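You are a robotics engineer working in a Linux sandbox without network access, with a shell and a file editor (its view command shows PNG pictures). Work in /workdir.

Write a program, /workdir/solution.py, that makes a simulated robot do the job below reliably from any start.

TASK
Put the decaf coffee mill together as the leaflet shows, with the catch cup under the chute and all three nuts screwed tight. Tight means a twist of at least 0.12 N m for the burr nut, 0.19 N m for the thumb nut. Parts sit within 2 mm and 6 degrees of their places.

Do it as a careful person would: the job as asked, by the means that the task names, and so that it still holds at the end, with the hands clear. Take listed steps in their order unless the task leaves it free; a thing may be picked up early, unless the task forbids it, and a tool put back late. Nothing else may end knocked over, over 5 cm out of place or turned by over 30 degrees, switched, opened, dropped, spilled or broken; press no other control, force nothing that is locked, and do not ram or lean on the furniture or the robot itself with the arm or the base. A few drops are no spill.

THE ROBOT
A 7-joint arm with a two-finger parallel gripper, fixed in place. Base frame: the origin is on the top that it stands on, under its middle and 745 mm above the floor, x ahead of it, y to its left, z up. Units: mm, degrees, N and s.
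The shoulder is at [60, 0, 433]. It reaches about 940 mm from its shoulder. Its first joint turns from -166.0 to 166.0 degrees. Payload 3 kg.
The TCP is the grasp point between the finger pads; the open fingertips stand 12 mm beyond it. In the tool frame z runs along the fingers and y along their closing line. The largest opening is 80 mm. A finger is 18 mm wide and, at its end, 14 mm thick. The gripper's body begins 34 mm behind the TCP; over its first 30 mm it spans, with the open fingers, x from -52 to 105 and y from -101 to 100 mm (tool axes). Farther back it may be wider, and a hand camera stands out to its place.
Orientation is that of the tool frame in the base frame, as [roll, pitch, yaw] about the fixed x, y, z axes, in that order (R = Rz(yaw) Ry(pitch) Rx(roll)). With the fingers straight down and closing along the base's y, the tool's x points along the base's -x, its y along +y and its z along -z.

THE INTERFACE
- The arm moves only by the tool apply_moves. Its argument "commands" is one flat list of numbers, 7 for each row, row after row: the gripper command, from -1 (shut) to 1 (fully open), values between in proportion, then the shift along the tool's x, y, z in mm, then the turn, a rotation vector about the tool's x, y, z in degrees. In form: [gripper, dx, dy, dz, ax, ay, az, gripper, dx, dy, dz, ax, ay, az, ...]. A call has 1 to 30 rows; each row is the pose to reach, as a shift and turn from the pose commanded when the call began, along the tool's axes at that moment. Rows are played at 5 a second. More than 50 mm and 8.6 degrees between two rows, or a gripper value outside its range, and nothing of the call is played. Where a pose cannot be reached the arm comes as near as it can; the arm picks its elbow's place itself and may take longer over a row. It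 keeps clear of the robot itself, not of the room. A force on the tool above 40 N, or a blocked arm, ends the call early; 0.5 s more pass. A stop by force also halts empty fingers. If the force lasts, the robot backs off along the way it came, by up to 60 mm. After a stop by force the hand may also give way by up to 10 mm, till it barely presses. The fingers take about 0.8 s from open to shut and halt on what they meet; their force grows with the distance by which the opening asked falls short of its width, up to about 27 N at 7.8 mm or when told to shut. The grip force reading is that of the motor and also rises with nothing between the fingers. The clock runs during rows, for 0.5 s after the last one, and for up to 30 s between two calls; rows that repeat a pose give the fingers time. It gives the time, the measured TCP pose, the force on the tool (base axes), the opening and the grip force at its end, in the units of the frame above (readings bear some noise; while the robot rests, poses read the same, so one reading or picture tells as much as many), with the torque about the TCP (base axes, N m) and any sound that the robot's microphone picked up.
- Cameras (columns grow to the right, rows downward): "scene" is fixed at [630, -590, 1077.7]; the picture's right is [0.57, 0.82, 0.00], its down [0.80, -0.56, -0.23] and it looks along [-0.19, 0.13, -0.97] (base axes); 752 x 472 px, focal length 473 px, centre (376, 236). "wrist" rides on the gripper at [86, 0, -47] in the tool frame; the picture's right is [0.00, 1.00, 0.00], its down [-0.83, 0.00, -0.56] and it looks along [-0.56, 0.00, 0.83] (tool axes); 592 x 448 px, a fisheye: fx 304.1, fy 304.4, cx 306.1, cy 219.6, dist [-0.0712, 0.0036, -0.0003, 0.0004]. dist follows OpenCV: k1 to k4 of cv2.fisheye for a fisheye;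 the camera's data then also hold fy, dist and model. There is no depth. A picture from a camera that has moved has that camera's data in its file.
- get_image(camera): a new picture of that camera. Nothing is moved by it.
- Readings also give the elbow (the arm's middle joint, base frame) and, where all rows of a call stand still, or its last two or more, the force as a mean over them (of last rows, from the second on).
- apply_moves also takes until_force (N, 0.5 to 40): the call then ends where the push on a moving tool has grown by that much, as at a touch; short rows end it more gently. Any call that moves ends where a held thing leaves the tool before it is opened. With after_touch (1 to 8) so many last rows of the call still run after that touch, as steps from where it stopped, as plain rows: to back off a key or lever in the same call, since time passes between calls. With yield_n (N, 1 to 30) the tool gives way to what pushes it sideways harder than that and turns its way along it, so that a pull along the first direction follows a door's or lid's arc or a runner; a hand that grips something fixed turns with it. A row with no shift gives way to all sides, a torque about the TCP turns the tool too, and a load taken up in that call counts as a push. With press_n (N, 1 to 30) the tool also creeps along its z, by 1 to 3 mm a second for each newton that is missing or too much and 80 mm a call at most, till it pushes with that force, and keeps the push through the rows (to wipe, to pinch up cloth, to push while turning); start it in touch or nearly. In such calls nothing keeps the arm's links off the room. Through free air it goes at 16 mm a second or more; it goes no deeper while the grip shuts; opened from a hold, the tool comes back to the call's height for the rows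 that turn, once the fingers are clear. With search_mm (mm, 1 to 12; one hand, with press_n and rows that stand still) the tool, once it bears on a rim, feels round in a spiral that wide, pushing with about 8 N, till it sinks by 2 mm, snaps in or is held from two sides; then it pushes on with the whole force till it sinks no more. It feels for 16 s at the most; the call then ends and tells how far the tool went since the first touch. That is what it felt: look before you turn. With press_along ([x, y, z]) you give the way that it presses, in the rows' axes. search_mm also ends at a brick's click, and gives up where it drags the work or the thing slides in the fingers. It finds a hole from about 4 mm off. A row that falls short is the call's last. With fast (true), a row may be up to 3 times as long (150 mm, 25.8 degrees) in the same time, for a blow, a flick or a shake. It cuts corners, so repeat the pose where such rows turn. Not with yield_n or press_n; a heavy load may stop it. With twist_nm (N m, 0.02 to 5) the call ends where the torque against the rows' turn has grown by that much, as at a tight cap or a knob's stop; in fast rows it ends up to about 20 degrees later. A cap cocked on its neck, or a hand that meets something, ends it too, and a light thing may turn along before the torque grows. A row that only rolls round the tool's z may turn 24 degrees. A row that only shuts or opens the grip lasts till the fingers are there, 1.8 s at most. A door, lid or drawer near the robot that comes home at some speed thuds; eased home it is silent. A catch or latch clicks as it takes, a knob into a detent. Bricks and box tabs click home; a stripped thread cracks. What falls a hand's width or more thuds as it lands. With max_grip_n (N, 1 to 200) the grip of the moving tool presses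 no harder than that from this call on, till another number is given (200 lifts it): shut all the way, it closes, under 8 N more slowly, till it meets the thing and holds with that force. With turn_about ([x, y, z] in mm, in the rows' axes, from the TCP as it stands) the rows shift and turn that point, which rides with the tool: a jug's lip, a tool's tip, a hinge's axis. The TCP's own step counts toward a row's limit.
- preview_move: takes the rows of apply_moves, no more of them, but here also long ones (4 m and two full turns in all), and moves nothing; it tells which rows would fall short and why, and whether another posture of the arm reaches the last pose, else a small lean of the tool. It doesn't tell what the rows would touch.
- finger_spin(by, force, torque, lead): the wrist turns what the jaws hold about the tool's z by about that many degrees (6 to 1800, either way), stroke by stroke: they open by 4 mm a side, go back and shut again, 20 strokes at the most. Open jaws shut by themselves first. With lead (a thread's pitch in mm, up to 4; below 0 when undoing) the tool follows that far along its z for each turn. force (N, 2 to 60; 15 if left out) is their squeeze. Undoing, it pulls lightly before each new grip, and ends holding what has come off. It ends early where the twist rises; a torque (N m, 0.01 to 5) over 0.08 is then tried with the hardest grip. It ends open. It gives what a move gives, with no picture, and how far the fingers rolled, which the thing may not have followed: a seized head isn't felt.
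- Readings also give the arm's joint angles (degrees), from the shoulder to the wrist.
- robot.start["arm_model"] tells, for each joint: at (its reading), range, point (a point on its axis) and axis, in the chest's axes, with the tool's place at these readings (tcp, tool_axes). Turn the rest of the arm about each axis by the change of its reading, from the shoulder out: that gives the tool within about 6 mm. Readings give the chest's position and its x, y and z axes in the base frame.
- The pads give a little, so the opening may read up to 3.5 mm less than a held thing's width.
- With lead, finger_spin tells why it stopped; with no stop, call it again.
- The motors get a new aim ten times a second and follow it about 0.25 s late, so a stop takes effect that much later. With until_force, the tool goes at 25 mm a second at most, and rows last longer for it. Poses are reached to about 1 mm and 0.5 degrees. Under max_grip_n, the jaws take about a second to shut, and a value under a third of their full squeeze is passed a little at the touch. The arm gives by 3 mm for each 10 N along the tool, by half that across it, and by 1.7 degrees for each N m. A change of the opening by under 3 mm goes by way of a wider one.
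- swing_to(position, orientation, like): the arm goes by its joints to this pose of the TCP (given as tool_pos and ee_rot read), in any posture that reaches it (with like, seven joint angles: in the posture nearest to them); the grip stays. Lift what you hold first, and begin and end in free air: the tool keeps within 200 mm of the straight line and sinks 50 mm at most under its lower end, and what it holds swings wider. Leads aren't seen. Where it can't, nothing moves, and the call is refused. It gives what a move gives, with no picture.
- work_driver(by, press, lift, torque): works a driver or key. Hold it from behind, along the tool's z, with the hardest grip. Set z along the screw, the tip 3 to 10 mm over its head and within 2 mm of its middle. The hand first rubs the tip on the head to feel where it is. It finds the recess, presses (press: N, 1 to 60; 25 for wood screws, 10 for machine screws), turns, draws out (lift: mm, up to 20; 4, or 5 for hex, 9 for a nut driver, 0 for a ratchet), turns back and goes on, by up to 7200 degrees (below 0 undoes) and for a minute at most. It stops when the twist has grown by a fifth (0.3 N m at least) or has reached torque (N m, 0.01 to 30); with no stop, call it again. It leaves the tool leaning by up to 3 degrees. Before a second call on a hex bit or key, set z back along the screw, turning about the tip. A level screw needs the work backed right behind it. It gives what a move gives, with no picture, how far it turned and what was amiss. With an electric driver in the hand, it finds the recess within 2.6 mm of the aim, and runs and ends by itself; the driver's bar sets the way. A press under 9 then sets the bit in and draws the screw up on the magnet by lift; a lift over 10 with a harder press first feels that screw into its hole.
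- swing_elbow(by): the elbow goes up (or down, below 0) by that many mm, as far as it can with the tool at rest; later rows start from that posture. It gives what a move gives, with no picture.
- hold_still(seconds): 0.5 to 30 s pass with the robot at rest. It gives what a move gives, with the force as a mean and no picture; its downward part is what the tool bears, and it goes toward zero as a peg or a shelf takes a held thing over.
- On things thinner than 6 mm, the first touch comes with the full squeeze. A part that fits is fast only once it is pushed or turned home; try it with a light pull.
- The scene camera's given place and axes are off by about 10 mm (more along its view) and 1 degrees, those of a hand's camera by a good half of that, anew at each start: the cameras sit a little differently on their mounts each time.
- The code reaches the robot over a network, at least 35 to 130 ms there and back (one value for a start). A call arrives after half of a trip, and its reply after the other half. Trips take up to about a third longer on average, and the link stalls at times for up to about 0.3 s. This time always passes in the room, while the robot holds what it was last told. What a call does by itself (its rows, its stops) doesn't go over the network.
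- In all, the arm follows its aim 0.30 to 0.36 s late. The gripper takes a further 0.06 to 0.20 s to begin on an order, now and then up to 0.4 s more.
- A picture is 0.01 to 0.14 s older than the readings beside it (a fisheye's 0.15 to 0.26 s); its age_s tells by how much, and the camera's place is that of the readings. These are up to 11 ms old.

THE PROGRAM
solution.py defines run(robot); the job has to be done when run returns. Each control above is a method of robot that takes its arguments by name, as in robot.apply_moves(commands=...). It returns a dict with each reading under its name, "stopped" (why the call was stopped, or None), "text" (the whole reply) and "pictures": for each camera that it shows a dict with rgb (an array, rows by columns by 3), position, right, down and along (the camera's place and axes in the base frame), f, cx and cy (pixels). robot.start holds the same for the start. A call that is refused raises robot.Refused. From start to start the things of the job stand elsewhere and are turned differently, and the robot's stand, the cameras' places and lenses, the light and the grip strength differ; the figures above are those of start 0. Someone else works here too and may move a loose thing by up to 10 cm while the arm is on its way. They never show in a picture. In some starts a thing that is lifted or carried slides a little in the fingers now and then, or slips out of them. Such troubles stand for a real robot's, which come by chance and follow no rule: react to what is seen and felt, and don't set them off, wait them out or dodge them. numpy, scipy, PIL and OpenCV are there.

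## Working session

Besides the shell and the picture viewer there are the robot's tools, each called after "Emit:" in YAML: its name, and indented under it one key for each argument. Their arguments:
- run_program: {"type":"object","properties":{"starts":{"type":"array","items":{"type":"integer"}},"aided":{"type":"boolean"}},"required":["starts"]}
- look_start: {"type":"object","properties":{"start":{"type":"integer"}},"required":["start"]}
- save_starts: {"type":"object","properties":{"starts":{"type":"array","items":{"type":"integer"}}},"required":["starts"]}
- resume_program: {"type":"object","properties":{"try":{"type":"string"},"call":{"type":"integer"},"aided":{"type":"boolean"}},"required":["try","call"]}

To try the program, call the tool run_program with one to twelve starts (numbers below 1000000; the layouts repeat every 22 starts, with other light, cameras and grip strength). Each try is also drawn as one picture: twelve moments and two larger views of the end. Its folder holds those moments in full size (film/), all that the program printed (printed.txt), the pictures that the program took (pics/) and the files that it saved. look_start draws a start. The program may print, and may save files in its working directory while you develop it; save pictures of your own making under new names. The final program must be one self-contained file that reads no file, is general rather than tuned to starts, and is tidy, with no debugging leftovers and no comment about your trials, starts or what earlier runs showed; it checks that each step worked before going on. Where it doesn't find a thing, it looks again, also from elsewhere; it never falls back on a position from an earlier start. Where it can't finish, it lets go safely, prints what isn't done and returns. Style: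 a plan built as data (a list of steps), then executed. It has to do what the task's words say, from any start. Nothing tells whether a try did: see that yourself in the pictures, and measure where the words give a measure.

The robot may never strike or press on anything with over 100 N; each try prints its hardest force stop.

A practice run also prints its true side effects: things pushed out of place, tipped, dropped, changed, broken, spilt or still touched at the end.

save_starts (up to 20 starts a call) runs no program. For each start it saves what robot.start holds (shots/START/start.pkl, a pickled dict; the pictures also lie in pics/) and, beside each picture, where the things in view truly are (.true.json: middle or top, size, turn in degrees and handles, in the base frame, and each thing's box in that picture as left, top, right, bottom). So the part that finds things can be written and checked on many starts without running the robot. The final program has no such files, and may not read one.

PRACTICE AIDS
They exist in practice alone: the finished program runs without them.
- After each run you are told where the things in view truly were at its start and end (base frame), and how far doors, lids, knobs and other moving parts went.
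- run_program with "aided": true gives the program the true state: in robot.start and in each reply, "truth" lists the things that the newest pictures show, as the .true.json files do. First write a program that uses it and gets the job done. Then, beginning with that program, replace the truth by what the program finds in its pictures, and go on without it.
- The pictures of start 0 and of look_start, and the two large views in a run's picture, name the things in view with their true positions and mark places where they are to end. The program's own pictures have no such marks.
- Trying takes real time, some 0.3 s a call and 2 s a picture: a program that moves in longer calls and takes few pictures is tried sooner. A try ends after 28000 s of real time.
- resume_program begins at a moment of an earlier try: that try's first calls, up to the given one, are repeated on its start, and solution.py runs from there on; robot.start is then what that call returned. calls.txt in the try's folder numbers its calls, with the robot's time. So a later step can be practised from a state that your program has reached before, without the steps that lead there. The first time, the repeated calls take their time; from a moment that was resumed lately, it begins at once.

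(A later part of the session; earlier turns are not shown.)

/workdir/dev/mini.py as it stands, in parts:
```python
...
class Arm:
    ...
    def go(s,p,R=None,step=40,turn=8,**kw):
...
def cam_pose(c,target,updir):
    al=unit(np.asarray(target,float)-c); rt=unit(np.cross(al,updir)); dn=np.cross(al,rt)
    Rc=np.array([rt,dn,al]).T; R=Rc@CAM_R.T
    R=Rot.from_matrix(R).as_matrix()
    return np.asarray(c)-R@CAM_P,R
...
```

Emit:
run_program:
  starts: [7]
  aided: true

```text
start 7: the program ran to its end; ended at 18 s after 19 calls; force stops 2, the hardest at 40 N; side effects: none; picture: runs/004_start7/film.png
truly, at the start (base frame, mm): catch cup middle [731.0, 348.0, 43.0], turned -142.0 degrees; sweeper wheel middle [521.0, 481.0, 15.0], turned -73.0 degrees; cone burr middle [307.0, 441.0, 22.0], turned 80.0 degrees; burr chamber middle [625.0, 383.0, 28.0], turned 180.0 degrees; ring burr middle [695.0, 253.0, 23.0], turned 167.0 degrees; bridge plate middle [260.0, 235.0, 28.0], turned 180.0 degrees; spring middle [391.0, 457.0, 35.0], turned -94.0 degrees; spring middle [304.0, 488.0, 23.0], turned -125.0 degrees; hopper middle [275.0, 141.0, 41.0], turned 14.0 degrees; hopper lid middle [197.0, 405.0, 28.0], turned -5.0 degrees; burr nut middle [652.0, 183.0, 20.0], turned 165.0 degrees; thumb nut middle [62.0, 323.0, 7.0], turned -49.0 degrees; thumb nut middle [360.0, 153.0, 10.0], turned -153.0 degrees; mill base middle [425.0, 276.0, 100.0], turned 180.0 degrees; coffee mill leaflet middle [675.0, 25.0, 133.0], turned -175.0 degrees; blue parts board middle [425.0, 315.0, 14.0], turned 180.0 degrees
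truly, at the end (base frame, mm): sweeper wheel middle [521.0, 481.0, 15.0], turned -73.0 degrees; cone burr middle [307.0, 441.0, 22.0], turned 80.0 degrees; burr chamber middle [625.0, 383.0, 28.0], turned 180.0 degrees; bridge plate middle [260.0, 235.0, 28.0], turned 180.0 degrees; spring middle [391.0, 457.0, 35.0], turned -94.0 degrees; spring middle [304.0, 488.0, 23.0], turned -125.0 degrees; hopper middle [275.0, 141.0, 41.0], turned 14.0 degrees; hopper lid middle [197.0, 405.0, 28.0], turned -5.0 degrees; burr nut middle [652.0, 183.0, 20.0], turned 165.0 degrees; thumb nut middle [62.0, 323.0, 7.0], turned -49.0 degrees; thumb nut middle [360.0, 153.0, 10.0], turned -153.0 degrees; coffee mill leaflet middle [675.0, 25.0, 133.0], turned -175.0 degrees; mill base middle [425.0, 276.0, 100.0], turned -180.0 degrees; blue parts board middle [425.0, 315.0, 14.0], turned 180.0 degrees
0.2]
gripper_width: 80.1
gripper_force: 0.1
joint angles: [44.4, 60.3, -10.2, 92.2, -55.2, 96.0, -28.7]
elbow: [295.5, 209.6, 518.3]
joints allow a turn about the tool's z of: [180.0, -180.0]
chest position: [0.1, 0.1, 432.9]
chest axes: [[1.0, 0.0003, 0.0], [-0.0003, 1.0, 0.0], [0.0, 0.0, 1.0]]
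stops so far: 2, the hardest at 40 N
stopped in row 2: the force on the tool passed its limit at 40 N (the readings are from after the stop); the commanded pose is now the measured one ['stopped', 'text', 'time_s', 'tool_pos', 'ee_rot', 'contact_force', 'wrist_torque', 'gripper_width', 'gripper_force', 'joint angles', 'elbow', "joints allow a turn about the tool's z of", 'chest position', 'chest axes', 'stops so far', 'stopped in row 2', 'truth', 'pictures'] []
0.8467080593109131 ['stopped', 'text', 'taken', 'truth', 'pictures']
[760.05550577 200.18244493 102.87189677] [ 0.08569083 -0.97945072 -0.18257426]
STOP time_s: 18.0
tool_pos: [715.1, 185.0, 110.3]
ee_rot: [179.9, -81.1, -84.6]
contact_force: [-0.1, 0.4, 0.5]
wrist_torque: [0.05, 0.05, 0.01]
gripper_width: 80.1
gripper_force: 0.0
joint angles: [39.8, 95.2, -22.6, 28.4, -43.9, 103.8, -54.7]
elbow: [317.1, 174.7, 329.1]
out of reach, approached as far as the arm can: row 4 (row 4: joint 2 at its end (1 is at the shoulder); short by 9.0 mm and 0.0 degrees)
joints allow a turn about the tool's z of: [170.0, -150.0]
chest position: [0.1, -0.0, 432.9]
chest axes: [[1.0, 0.0, 0.0], [0.0, 1.0, 0.0], [0.0, 0.0, 1.0]]
stops so far: 2, the hardest at 40 N
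time_s: 18.0
tool_pos: [715.1, 185.0, 110.3]
ee_rot: [179.9, -81.1, -84.6]
contact_force: [-0.1, 0.4, 0.5]
wrist_torque: [0.05, 0.05, 0.01]
gripper_width: 80.1
gripper_force: 0.0
joint angles: [39.8, 95.2, -22.6, 28.4, -43.9, 103.8, -54.7]
elbow: [317.1, 174.7, 329.1]
out of reach, approached as far as the arm can: row 4 (row 4: joint 2 at its end (1 is at the shoulder); short by 9.0 mm and 0.0 degrees)
joints allow a turn about the tool's z of: [170.0, -150.0]
chest position: [0.1, -0.0, 432.9]
chest axes: [[1.0, 0.0, 0.0], [0.0, 1.0, 0.0], [0.0, 0.0, 1.0]]
stops so far: 2, the hardest at 40 N ['stopped', 'text', 'time_s', 'tool_pos', 'ee_rot', 'contact_force', 'wrist_torque', 'gripper_width', 'gripper_force', 'joint angles', 'elbow', 'out of reach, approached as far as the arm can', "joints allow a turn about the tool's z of", 'chest position', 'chest axes', 'stops so far', 'truth', 'pictures'] []
0.8466198444366455 ['stopped', 'text', 'taken', 'truth', 'pictures']
```

```bash
cd /workdir/runs/004_start7; ls . pics film; cut -c1-900 printed.txt | head -24; cat calls.txt | cut -c1-150 | head -8
```

```text
.:
calls.txt
film
film.png
pics
printed.txt
solution.py

film:
00_0s.png
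01_0s.png
02_6s.png
03_6s.png
04_6s.png
05_13s.png
06_13s.png
07_18s.png
08_18s.png
09_18s.png
10_18s.png
11_18s.png

pics:
000_scene.json
000_scene.png
000_wrist.json
000_wrist.png
003_wrist.json
003_wrist.png
006_wrist.json
006_wrist.png
008_wrist.json
008_wrist.png
010_wrist.json
010_wrist.png
012_wrist.json
012_wrist.png
015_wrist.json
015_wrist.png
017_wrist.json
017_wrist.png
019_wrist.json
019_wrist.png
022_wrist.json
022_wrist.png
['Refused', 'start']
[{'name': 'catch cup', 'centre': [731.0, 348.0, 43.0], 'size': [52.0, 52.0, 62.0], 'yaw': -142.0, 'tilt': 0, 'foot_top_z': [12.0, 74.0]}, {'name': 'sweeper wheel', 'centre': [521.0, 481.0, 15.0], 'size': [42.0, 42.0, 16.0], 'yaw': -73.0, 'tilt': 20, 'foot_top_z': [-2.0, 31.0]}, {'name': 'cone burr', 'centre': [307.0, 441.0, 22.0], 'size': [30.0, 29.0, 20.0], 'yaw': 80.0, 'tilt': 0, 'foot_top_z': [12.0, 32.0]}, {'name': 'burr chamber', 'centre': [625.0, 383.0, 28.0], 'size': [58.0, 93.0, 32.0], 'yaw': 180.0, 'tilt': 0, 'foot_top_z': [12.0, 44.0]}, {'name': 'ring burr', 'centre': [695.0, 253.0, 23.0], 'size': [54.0, 54.0, 22.0], 'yaw': 167.0, 'tilt': 0, 'foot_top_z': [12.0, 34.0]}, {'name': 'bridge plate', 'centre': [260.0, 235.0, 28.0], 'size': [116.0, 56.0, 8.0], 'yaw': 180.0, 'tilt': 0, 'foot_top_z': [24.0, 32.0]}, {'name': 'spring', 'centre': [391.0, 457.0, 35.0], 'size': [15.0, 14.0, 
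[656.45595422 236.95941315 240.37542443] [ 0.08715282 -0.99616134  0.00818397]
time_s: 4.2
tool_pos: [656.3, 237.2, 240.2]
ee_rot: [31.2, -89.6, 63.9]
contact_force: [-1.3, -0.1, 0.9]
wrist_torque: [-0.01, -0.03, -0.01]
gripper_width: 80.1
gripper_force: 0.0
joint angles: [48.7, 68.9, -14.6, 61.1, -55.2, 111.4, -48.9]
elbow: [287.3, 223.3, 474.0]
chest position: [0.1, -0.0, 432.9]
chest axes: [[1.0, 0.0001, 0.0], [-0.0001, 1.0, 0.0], [0.0, 0.0, 1.0]] ['stopped', 'text', 'time_s', 'tool_pos', 'ee_rot', 'contact_force', 'wrist_torque', 'gripper_width', 'gripper_force', 'joint angles', 'elbow', 'chest position', 'chest axes', 'truth', 'pictures'] []
0.7472283840179443 ['stopped', 'text', 'taken', 'truth', 'pictures']
[528.05046508  98.3210156  203.54355773] [ 0.08715282 -0.99616134  0.00818397]
time_s: 6.0
tool_pos: [529.4, 97.5, 203.9]
ee_rot: [8.5, -89.5, 86.6]
contact_force: [0.3, 0.9, -0.7]
wrist_torque: [-0.06, 0.01, 0.01]
gripper_width: 80.1
gripper_force: 0.1
1 1.1 s apply_moves
2 4.2 s swing_to
3 4.3 s get_image
4 6.0 s apply_moves
5 6.1 s get_image
6 7.7 s apply_moves
7 7.8 s get_image
8 9.4 s apply_moves
```

```bash
cd /workdir; cat > dev/tile.py <<'EOF'
import sys
from PIL import Image
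def tile(files,out,cols=2,scale=1.0,crop=None):
    ims=[Image.open(f).convert('RGB') if isinstance(f,str) else (f if isinstance(f,Image.Image) else Image.fromarray(f)) for f in files]
    if crop: ims=[i.crop(crop) for i in ims]
    ims=[i.resize((int(i.width*scale),int(i.height*scale)),Image.LANCZOS) for i in ims]
    w=max(i.width for i in ims);h=max(i.height for i in ims)
    W=Image.new('RGB',(w*min(cols,len(ims)),h*((len(ims)+cols-1)//cols)))
    for k,i in enumerate(ims): W.paste(i,(w*(k%cols),h*(k//cols)))
    W.save(out)
if __name__=='__main__':
    tile(sys.argv[4:],sys.argv[1],int(sys.argv[2]),float(sys.argv[3]))
EOF
python3 dev/tile.py v/a.png 2 1.3 runs/004_start7/pics/0{03,06,08,10}_wrist.png
```

```text
(no output)
```

View /workdir/v/a.png

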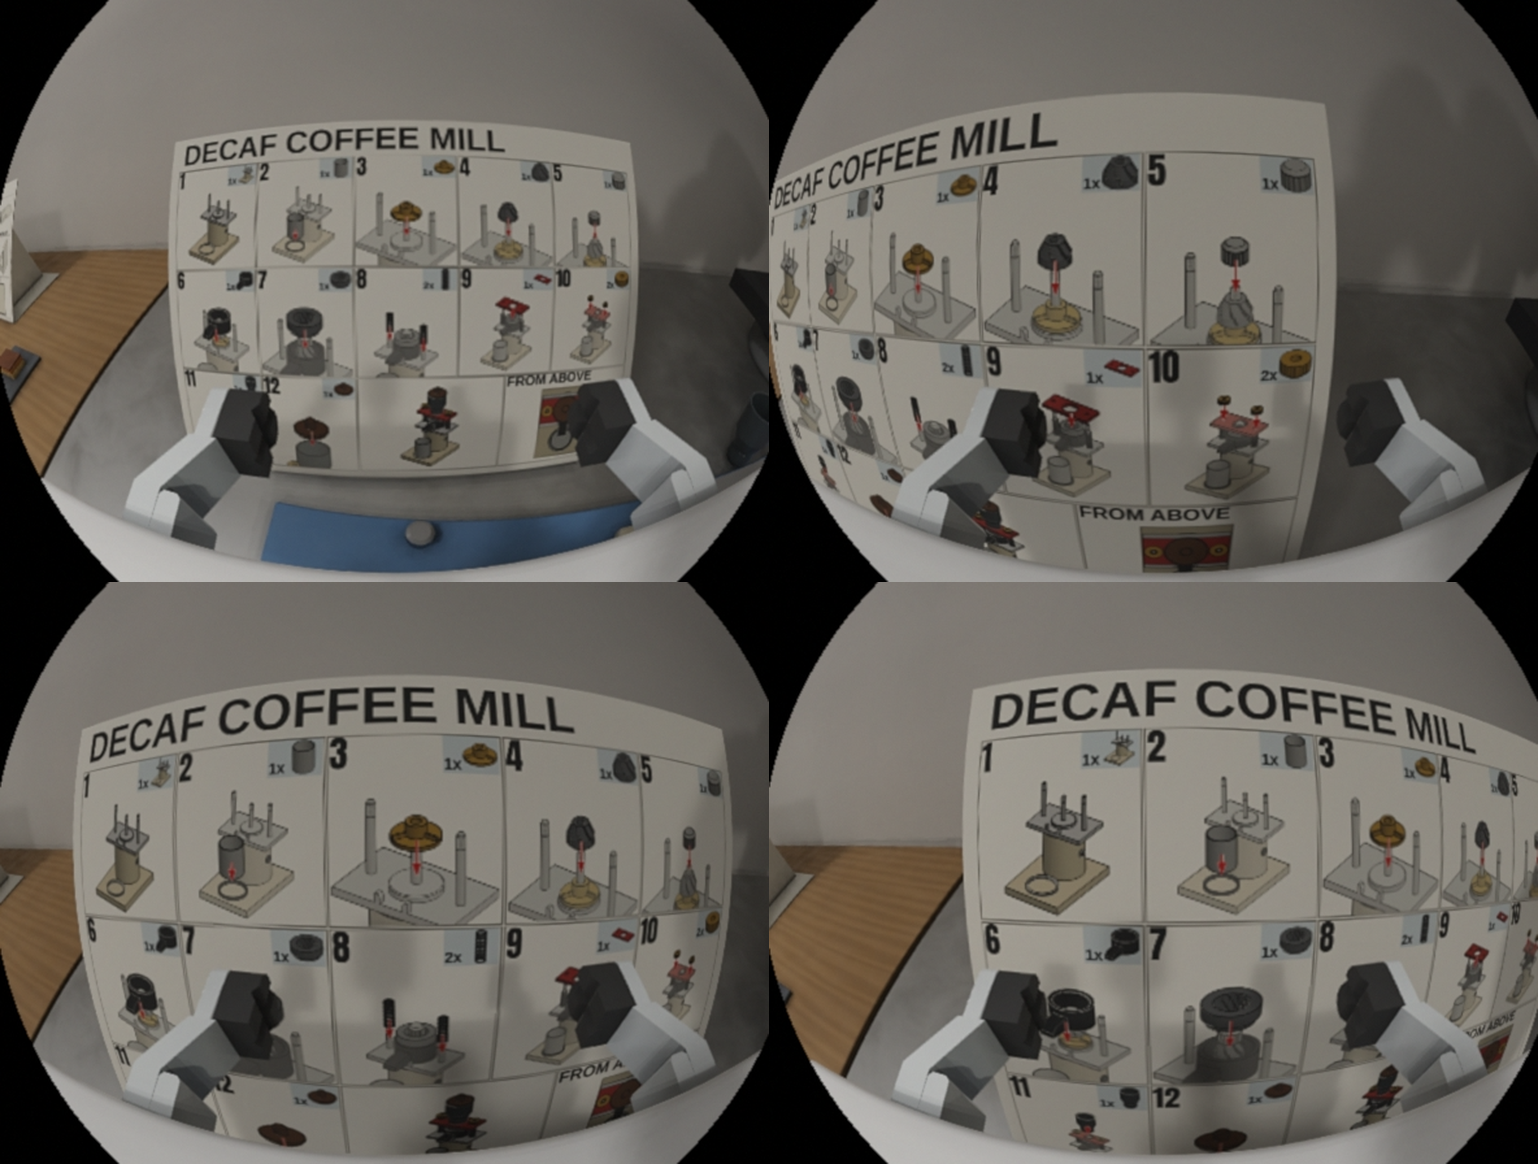

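```bash
cd /workdir; python3 -c "
import sys; sys.path.insert(0,'dev')
from tile import tile
tile([f'runs/004_start7/pics/0{k}_wrist.png' for k in (12,15,17,19)],'v/a.png',2,2.2,(130,90,480,350))"
```

```text
(no output)
```

View /workdir/v/a.png

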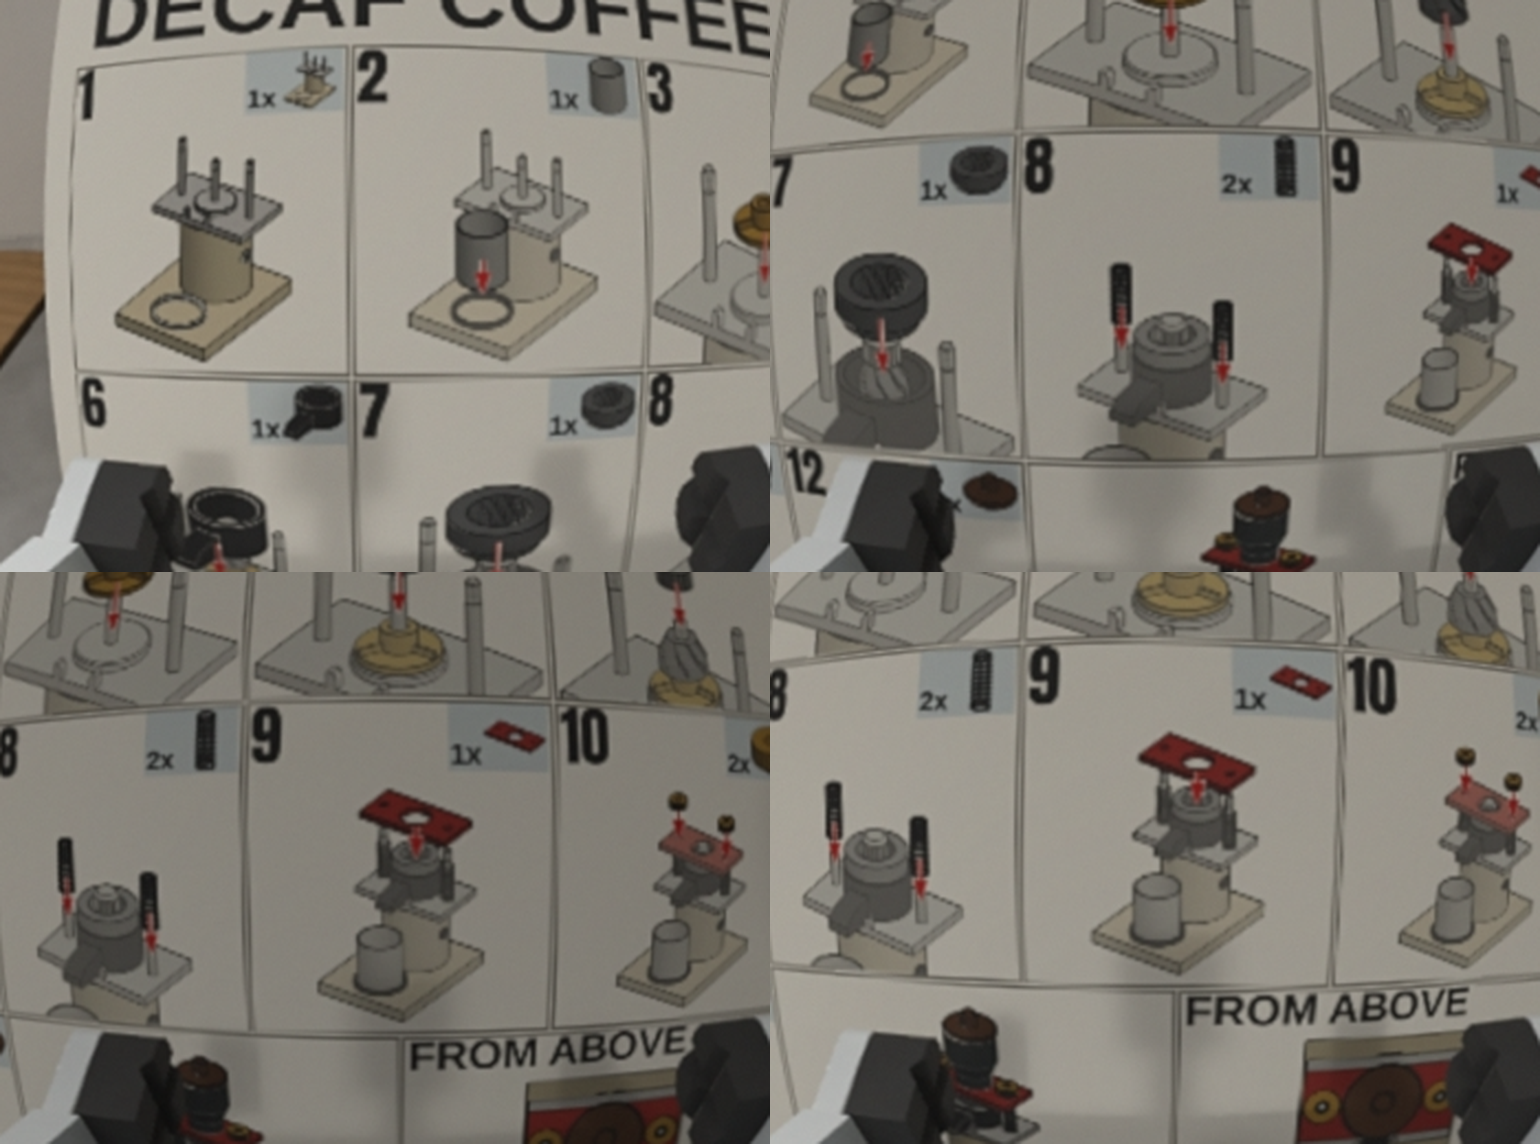

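```bash
cd /workdir; cat dev/mini.py > solution.py; cat >> solution.py <<'EOF'
def run(robot):
    A=Arm(robot)
    T=robot.start['truth']
    shots=[]
    def shot(tag):
        o=robot.get_image(camera='wrist'); shots.append((tag,o['pictures']['wrist'],A.p.copy(),A.R.copy(),o['truth']))
    def view(t,az,el,dist,tag):
        a=np.radians(az); e=np.radians(el)
        c=t+dist*np.array([np.cos(a)*np.cos(e),np.sin(a)*np.cos(e),np.sin(e)])
        p,R=cam_pose(c,t,np.array([np.cos(a),np.sin(a),-1.]))
        hi=max(A.P[2],p[2],270)
        A.go([*A.P[:2],hi]); A.go([*p[:2],hi],R); A.go(p,R); robot.hold_still(seconds=0.5); shot(tag)
    A.go(A.P+[0,0,30]); A.go([400,-50,400])
    done=set()
    for t in T:
        n=t['name']; c=np.array(t['centre'])
        if n in done or 'leaflet' in n or 'board' in n: continue
        done.add(n)
        az=np.degrees(np.arctan2(-c[1],60-c[0]))%360
        if n=='mill base':
            s=c+np.array([-.707,-.707,0])*35
            view(s+[0,0,50],225,56,190,n)
            view(s+[0,0,50],135,56,190,n)
            view(s+[0,0,50],135,30,170,n)
            view(s+[0,0,0],135,30,260,n)
            view(s+[0,0,50],90,56,190,n)
            view(s+[0,0,50],180,80,190,n)
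            view(s+[0,0,50],315,56,190,n)
            view(s+[0,0,50],360,25,170,n)
            view(s+[0,0,0],360,30,260,n)
            view(c+[0,0,0],270,75,250,n)
        else:
            view(c,az,80,125+t['size'][2]/2,n)
            view(c,az,48,125+t['size'][2]/2,n)
    pickle.dump(shots,open('shots.pkl','wb'))
EOF
```

```text
(no output)
```

Emit:
run_program:
  starts: [11]
  aided: true

```text
start 11: the program ran to its end; ended at 215 s after 162 calls; force stops 2, the hardest at 40 N; side effects: pressed on wallx- with the arm or base; picture: runs/005_start11/film.png
truly, at the start (base frame, mm): catch cup middle [784.0, -181.0, 43.0], turned 166.0 degrees; sweeper wheel middle [680.0, -32.0, 20.0], turned -46.0 degrees; cone burr middle [368.0, 51.0, 22.0], turned -160.0 degrees; burr chamber middle [689.0, -319.0, 28.0], turned 21.0 degrees; ring burr middle [540.0, -265.0, 23.0], turned 179.0 degrees; bridge plate middle [315.0, 18.0, 28.0], turned 135.0 degrees; spring middle [417.0, 109.0, 35.0], turned 137.0 degrees; spring middle [547.0, 109.0, 35.0], turned 70.0 degrees; hopper middle [237.0, 110.0, 52.0], turned 135.0 degrees; hopper lid middle [303.0, 189.0, 28.0], turned 152.0 degrees; burr nut middle [588.0, -155.0, 20.0], turned -64.0 degrees; thumb nut middle [364.0, 250.0, 19.0], turned -8.0 degrees; thumb nut middle [237.0, 236.0, 7.0], turned -40.0 degrees; coffee mill leaflet middle [345.0, -364.0, 133.0], turned 137.0 degrees; mill base middle [460.0, -70.0, 100.0], turned 135.0 degrees
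truly, at the end (base frame, mm): catch cup middle [784.0, -181.0, 43.0], turned 166.0 degrees; sweeper wheel middle [680.0, -32.0, 20.0], turned -46.0 degrees; cone burr middle [368.0, 51.0, 22.0], turned -160.0 degrees; burr chamber middle [689.0, -319.0, 28.0], turned 21.0 degrees; ring burr middle [540.0, -265.0, 23.0], turned 179.0 degrees; bridge plate middle [315.0, 18.0, 28.0], turned 135.0 degrees; spring middle [417.0, 109.0, 35.0], turned 137.0 degrees; spring middle [547.0, 109.0, 35.0], turned 70.0 degrees; hopper middle [237.0, 110.0, 52.0], turned 135.0 degrees; hopper lid middle [303.0, 189.0, 28.0], turned 152.0 degrees; burr nut middle [588.0, -155.0, 20.0], turned -64.0 degrees; thumb nut middle [364.0, 250.0, 19.0], turned -8.0 degrees; thumb nut middle [237.0, 236.0, 7.0], turned -40.0 degrees; mill base middle [460.0, -70.0, 100.0], turned 135.0 degrees; blue parts board middle [488.0, -42.0, 14.0], turned 135.0 degrees; coffee mill leaflet middle [345.0, -364.0, 133.0], turned 137.0 degrees
osition: [-0.0, -0.0, 432.8]
chest axes: [[1.0, 0.0, 0.0], [0.0, 1.0, 0.0], [0.0, 0.0, 1.0]]
hardest press of base, trunk or arm so far: 379 N
stops so far: 4, the hardest at 40 N
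STOP time_s: 106.3
tool_pos: [249.3, 119.0, 267.7]
ee_rot: [179.9, -14.5, -147.9]
contact_force: [-0.3, -0.6, -0.7]
wrist_torque: [0.0, 0.01, 0.01]
gripper_width: 80.0
gripper_force: 0.1
joint angles: [-10.7, -50.5, 55.9, 173.6, 42.6, 66.5, -31.6]
elbow: [-137.7, 106.5, 666.8]
out of reach, approached as far as the arm can: row 1 (row 1: the arm would meet the robot's body; short by 33.0 mm and 5.0 degrees)
joints allow a turn about the tool's z of: [0.0, -170.0]
chest position: [-0.0, -0.0, 432.8]
chest axes: [[1.0, 0.0, 0.0], [0.0, 1.0, 0.0], [0.0, 0.0, 1.0]]
hardest press of base, trunk or arm so far: 379 N
stops so far: 4, the hardest at 40 N
STOP time_s: 174.9
tool_pos: [380.0, -39.0, 269.7]
ee_rot: [179.8, 25.9, 135.2]
contact_force: [-1.0, 0.8, 0.0]
wrist_torque: [-0.05, -0.08, 0.0]
gripper_width: 80.0
gripper_force: 0.1
joint angles: [-53.2, -58.4, 85.7, 173.2, 82.3, 33.3, -1.0]
elbow: [-31.5, 261.6, 603.3]
out of reach, approached as far as the arm can: row 1 (row 1: joint 4 at its end (1 is at the shoulder); short by 5.0 mm and 0.0 degrees)
joints allow a turn about the tool's z of: [120.0, -210.0]
the upper arm leant on something, up to 243 N
chest position: [-0.3, 0.3, 432.8]
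chest axes: [[1.0, 0.0003, 0.0001], [-0.0003, 1.0, 0.0], [-0.0001, 0.0, 1.0]]
hardest press of base, trunk or arm so far: 379 N
stops so far: 5, the hardest at 40 N
stopped in row 2: the arm was blocked (upper arm on something outside); the commanded pose is now the measured one
STOP time_s: 177.4
tool_pos: [379.0, -38.6, 269.1]
ee_rot: [179.7, 25.5, 135.0]
contact_force: [0.1, -0.7, 1.4]
wrist_torque: [0.03, 0.08, -0.01]
gripper_width: 80.0
gripper_force: 0.1
joint angles: [-52.5, -56.1, 84.6, 173.5, 80.7, 31.4, -0.2]
elbow: [-34.4, 253.5, 618.1]
out of reach, approached as far as the arm can: row 1 (row 1: joint 4 at its end (1 is at the shoulder); short by 19.0 mm and 0.0 degrees)
joints allow a turn about the tool's z of: [120.0, -210.0]
the upper arm leant on something, up to 85 N
chest position: [-0.0, -0.1, 432.8]
chest axes: [[1.0, 0.0, -0.0001], [0.0, 1.0, 0.0003], [0.0001, -0.0003, 1.0]]
hardest press of base, trunk or arm so far: 379 N
stops so far: 6, the hardest at 40 N
stopped in row 2: the arm was blocked (upper arm on something outside); the commanded pose is now the measured one
```

```bash
cd /workdir; grep -E "STOP|tool_pos|joint angles|elbow|leant|stopped in|out of" runs/005_start11/printed.txt | cut -c1-170 | head -60; python3 -c "
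import sys,pickle; sys.path.insert(0,'dev')
from tile import tile
S=pickle.load(open('runs/005_start11/shots.pkl','rb'))
print([(i,s[0]) for i,s in enumerate(S)])
tile([s[1]['rgb'] for s in S if s[0]!='mill base'],'v/a.png',6,1.25,(206,120,406,320))
tile([s[1]['rgb'] for s in S if s[0]=='mill base'],'v/b.png',4,1.3,(156,70,456,370))
"
```

```text
STOP time_s: 7.3
tool_pos: [745.0, -166.8, 398.7]
joint angles: [-19.1, 60.4, 19.0, 27.4, -15.6, 113.6, 1.4]
elbow: [368.1, -76.9, 518.5]
out of reach, approached as far as the arm can: row 10 (row 10: the arm is stretched; short by 34.0 mm and 2.0 degrees)
STOP time_s: 8.5
tool_pos: [751.2, -169.2, 364.1]
joint angles: [-18.4, 64.8, 18.3, 24.3, -15.5, 112.6, 1.4]
elbow: [369.7, -77.1, 497.3]
out of reach, approached as far as the arm can: row 2 (row 2: the arm is stretched; short by 36.0 mm and 1.0 degrees)
STOP time_s: 34.5
tool_pos: [403.7, 55.2, 86.8]
joint angles: [-18.6, 29.6, 22.9, 143.7, -23.9, 36.5, 17.4]
elbow: [281.5, -40.4, 670.2]
stopped in row 5: the force on the tool passed its limit at 40 N (the readings are from after the stop); the commanded pose is now the measured one
STOP time_s: 48.8
tool_pos: [703.6, -316.8, 268.8]
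joint angles: [-33.4, 70.6, 24.5, 29.0, -21.0, 105.4, 3.2]
elbow: [345.3, -148.4, 466.7]
out of reach, approached as far as the arm can: row 14 (row 14: the arm is stretched; short by 25.0 mm and 2.0 degrees)
STOP time_s: 50.0
tool_pos: [705.9, -318.5, 232.2]
joint angles: [-32.0, 74.9, 21.8, 26.0, -19.8, 103.5, 2.9]
elbow: [351.9, -145.6, 441.5]
out of reach, approached as far as the arm can: row 2 (row 2: the arm is stretched; short by 36.0 mm and 1.0 degrees)
STOP time_s: 75.7
tool_pos: [353.6, 20.8, 139.0]
joint angles: [-30.6, 14.4, 30.8, 156.6, -15.0, 36.9, 11.3]
elbow: [208.0, -39.3, 721.5]
stopped in row 5: the force on the tool passed its limit at 40 N (the readings are from after the stop); the commanded pose is now the measured one
STOP time_s: 81.4
tool_pos: [329.4, 14.8, 273.0]
joint angles: [-44.5, -58.1, 64.5, 173.3, 60.9, 61.1, -41.4]
elbow: [-64.3, 229.3, 629.0]
out of reach, approached as far as the arm can: row 5 (row 5: joint 4 at its end (1 is at the shoulder); short by 6.0 mm and 5.0 degrees)
the upper arm leant on something, up to 379 N
stopped in row 5: the arm was blocked; the commanded pose is now the measured one
STOP time_s: 83.4
tool_pos: [336.9, 7.7, 269.6]
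joint angles: [-47.9, -56.9, 66.6, 172.2, 61.9, 60.0, -43.2]
elbow: [-48.7, 231.5, 633.3]
the upper arm leant on something, up to 76 N
stopped in row 2: the arm was blocked; the commanded pose is now the measured one
STOP time_s: 105.4
tool_pos: [249.4, 118.8, 269.8]
joint angles: [-9.8, -49.9, 54.3, 173.6, 41.3, 66.1, -30.8]
elbow: [-135.3, 101.5, 672.1]
out of reach, approached as far as the arm can: row 2 (row 2: the arm would meet the robot's body; short by 5.0 mm and 3.0 degrees)
STOP time_s: 106.3
tool_pos: [249.3, 119.0, 267.7]
joint angles: [-10.7, -50.5, 55.9, 173.6, 42.6, 66.5, -31.6]
elbow: [-137.7, 106.5, 666.8]
out of reach, approached as far as the arm can: row 1 (row 1: the arm would meet the robot's body; short by 33.0 mm and 5.0 degrees)
STOP time_s: 174.9
tool_pos: [380.0, -39.0, 269.7]
joint angles: [-53.2, -58.4, 85.7, 173.2, 82.3, 33.3, -1.0]
elbow: [-31.5, 261.6, 603.3]
out of reach, approached as far as the arm can: row 1 (row 1: joint 4 at its end (1 is at the shoulder); short by 5.0 mm and 0.0 degrees)
the upper arm leant on something, up to 243 N
stopped in row 2: the arm was blocked (upper arm on something outside); the commanded pose is now the measured one
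[(0, 'catch cup'), (1, 'catch cup'), (2, 'sweeper wheel'), (3, 'sweeper wheel'), (4, 'cone burr'), (5, 'cone burr'), (6, 'burr chamber'), (7, 'burr chamber'), (8, 'ring burr'), (9, 'ring burr'), (10, 'bridge plate'), (11, 'bridge plate'), (12, 'spring'), (13, 'spring'), (14, 'hopper'), (15, 'hopper'), (16, 'hopper lid'), (17, 'hopper lid'), (18, 'burr nut'), (19, 'burr nut'), (20, 'thumb nut'), (21, 'thumb nut'), (22, 'mill base'), (23, 'mill base'), (24, 'mill base'), (25, 'mill base'), (26, 'mill base'), (27, 'mill base'), (28, 'mill base'), (29, 'mill base'), (30, 'mill base'), (31, 'mill base')]
```

View /workdir/v/a.png

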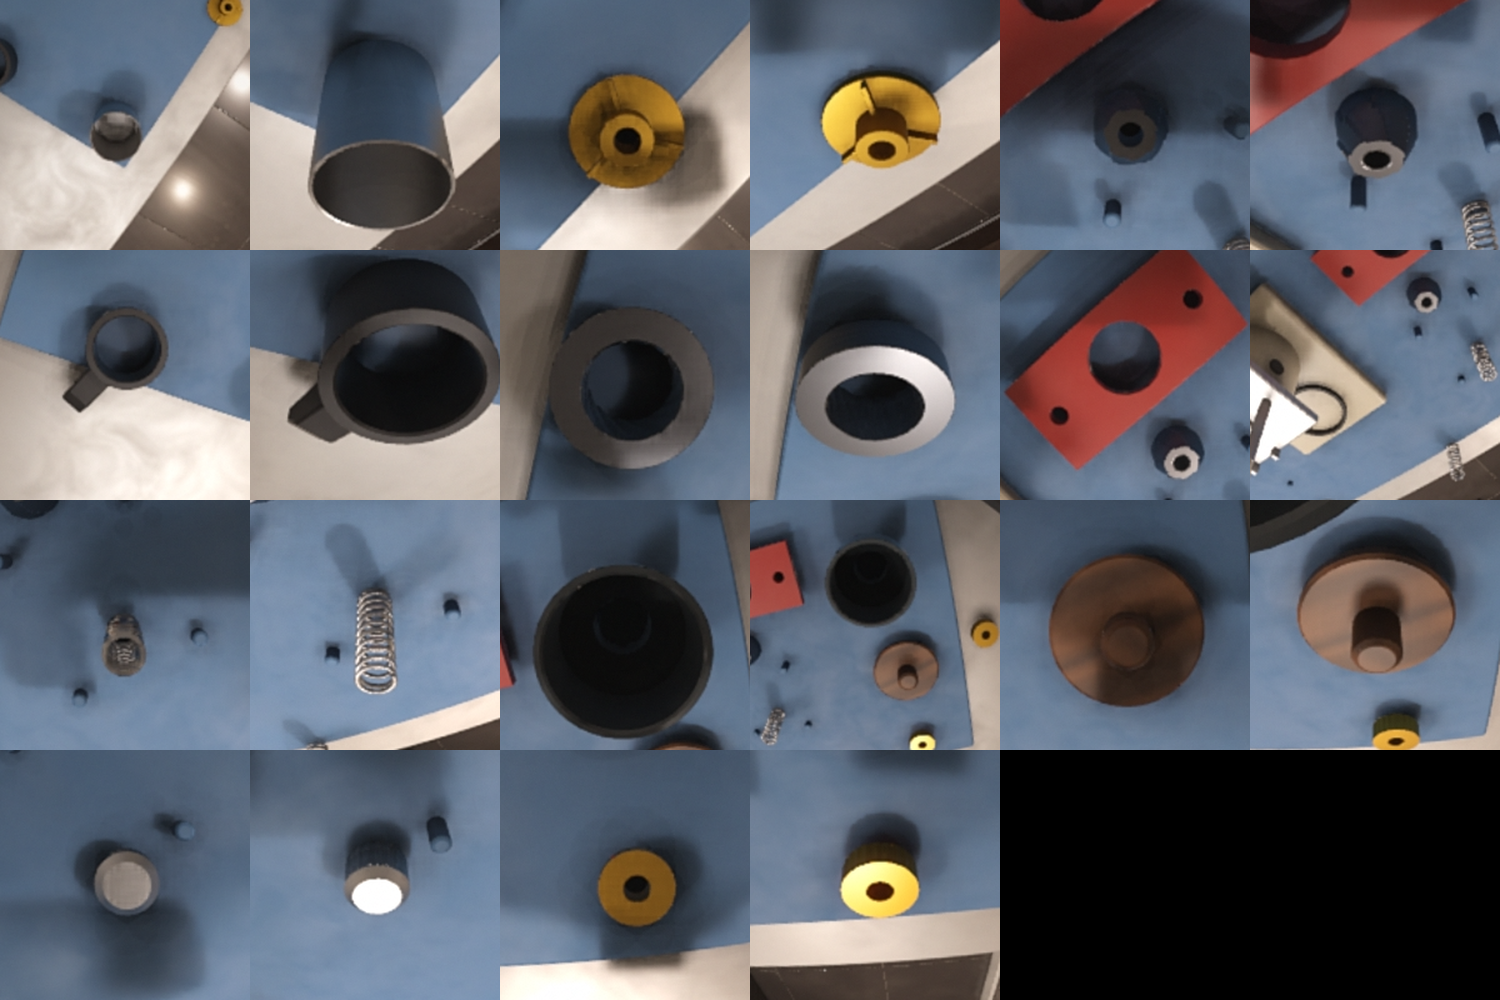

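View /workdir/v/b.png

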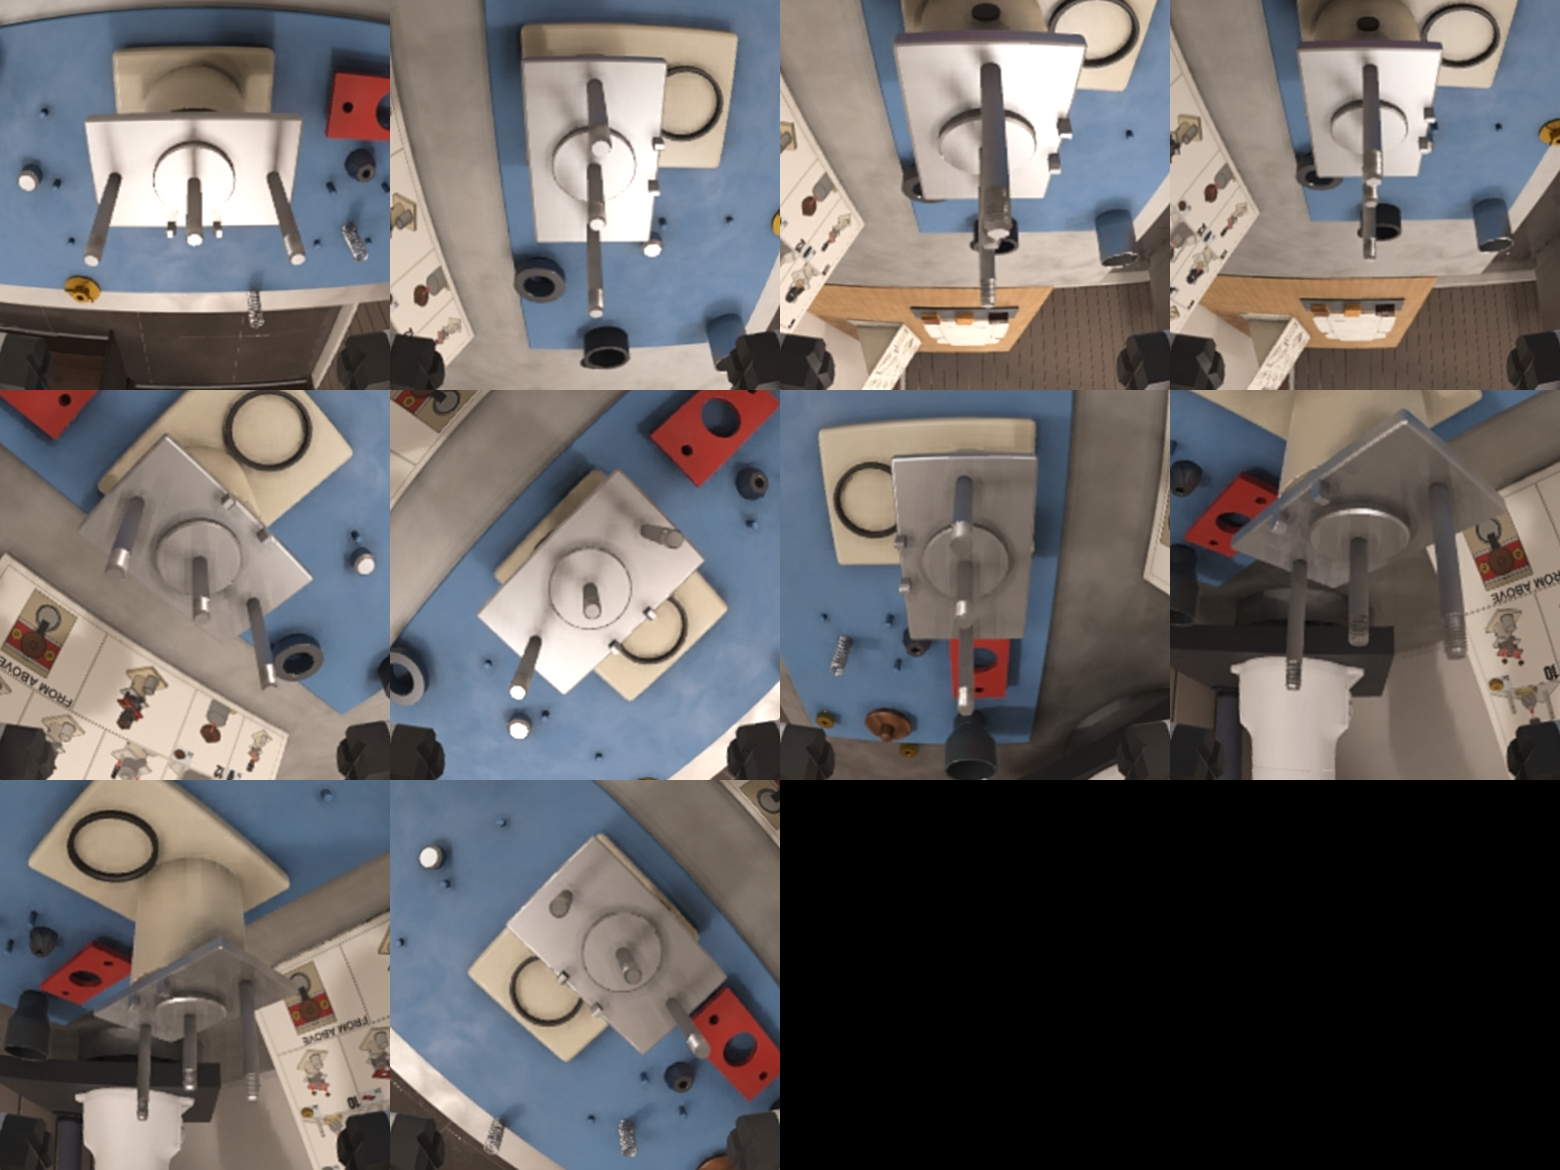

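View /workdir/runs/005_start11/film.png

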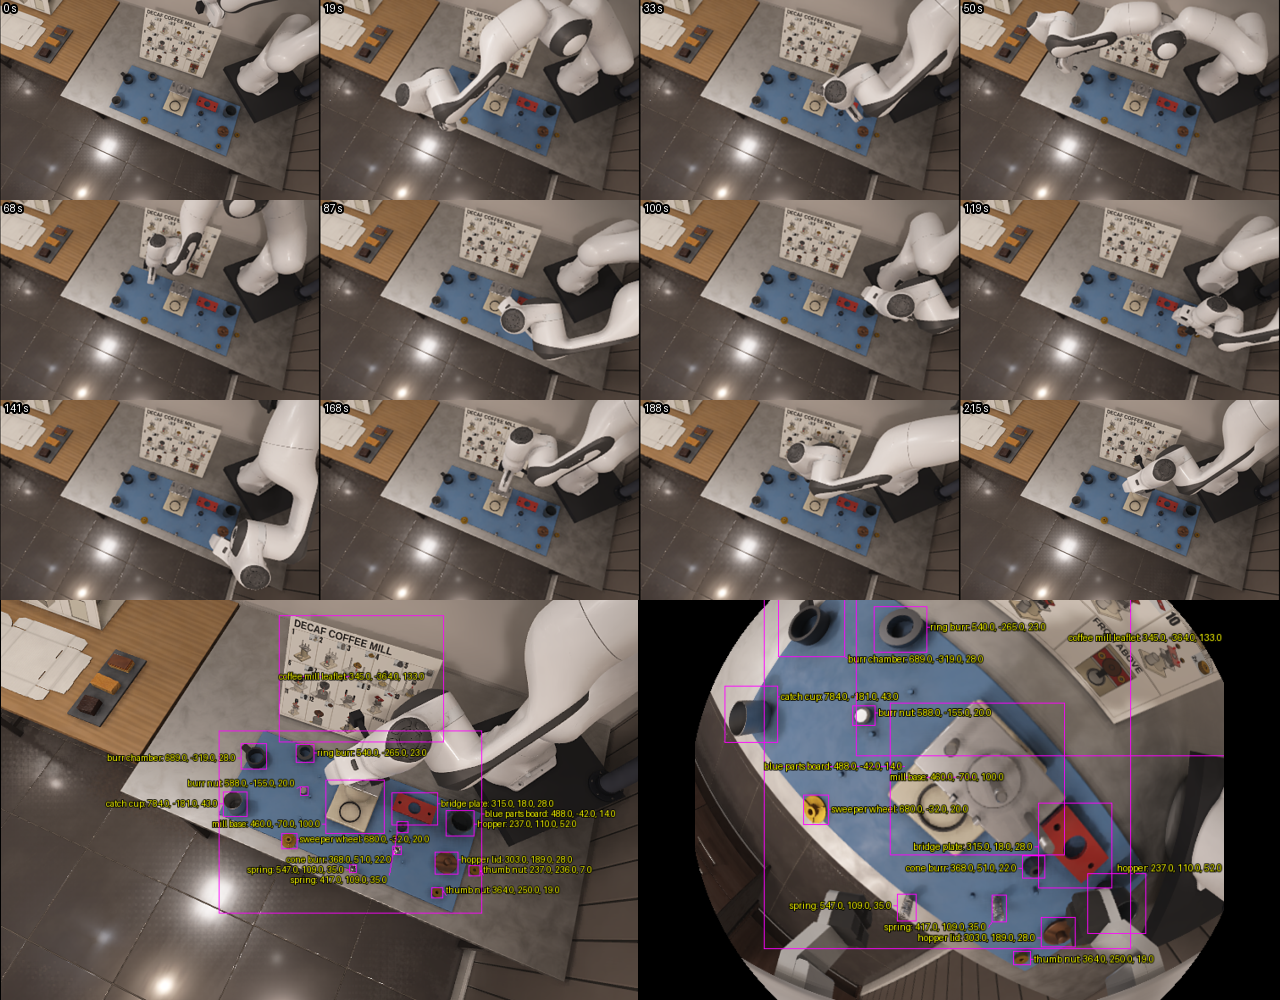

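```bash
cd /workdir
stat -c '%y %n' runs/005_start11/solution.py runs/005_start11/film.png runs/005_start11/pics/*wrist.png | cut -c12-19,36- | sed -n '1,8p;34,36p'
python3 -c "
import sys; sys.path.insert(0,'dev')
from tile import tile
from PIL import Image
ims=[Image.open('shots/16/pics/000_scene.png').crop((130,0,470,280)),Image.open('shots/3/pics/000_scene.png').crop((150,0,490,280)),Image.open('shots/8/pics/000_scene.png').crop((330,0,670,280)),Image.open('shots/21/pics/000_scene.png').crop((330,0,670,280))]
tile(ims,'v/a.png',2,2.2)"
```

```text
12:50:35 runs/005_start11/solution.py
00:00:00 runs/005_start11/film.png
00:00:00 runs/005_start11/pics/000_wrist.png
00:00:00 runs/005_start11/pics/008_wrist.png
00:00:00 runs/005_start11/pics/014_wrist.png
00:00:00 runs/005_start11/pics/020_wrist.png
00:00:00 runs/005_start11/pics/026_wrist.png
00:00:00 runs/005_start11/pics/032_wrist.png
00:00:00 runs/005_start11/pics/185_wrist.png
00:00:00 runs/005_start11/pics/191_wrist.png
```

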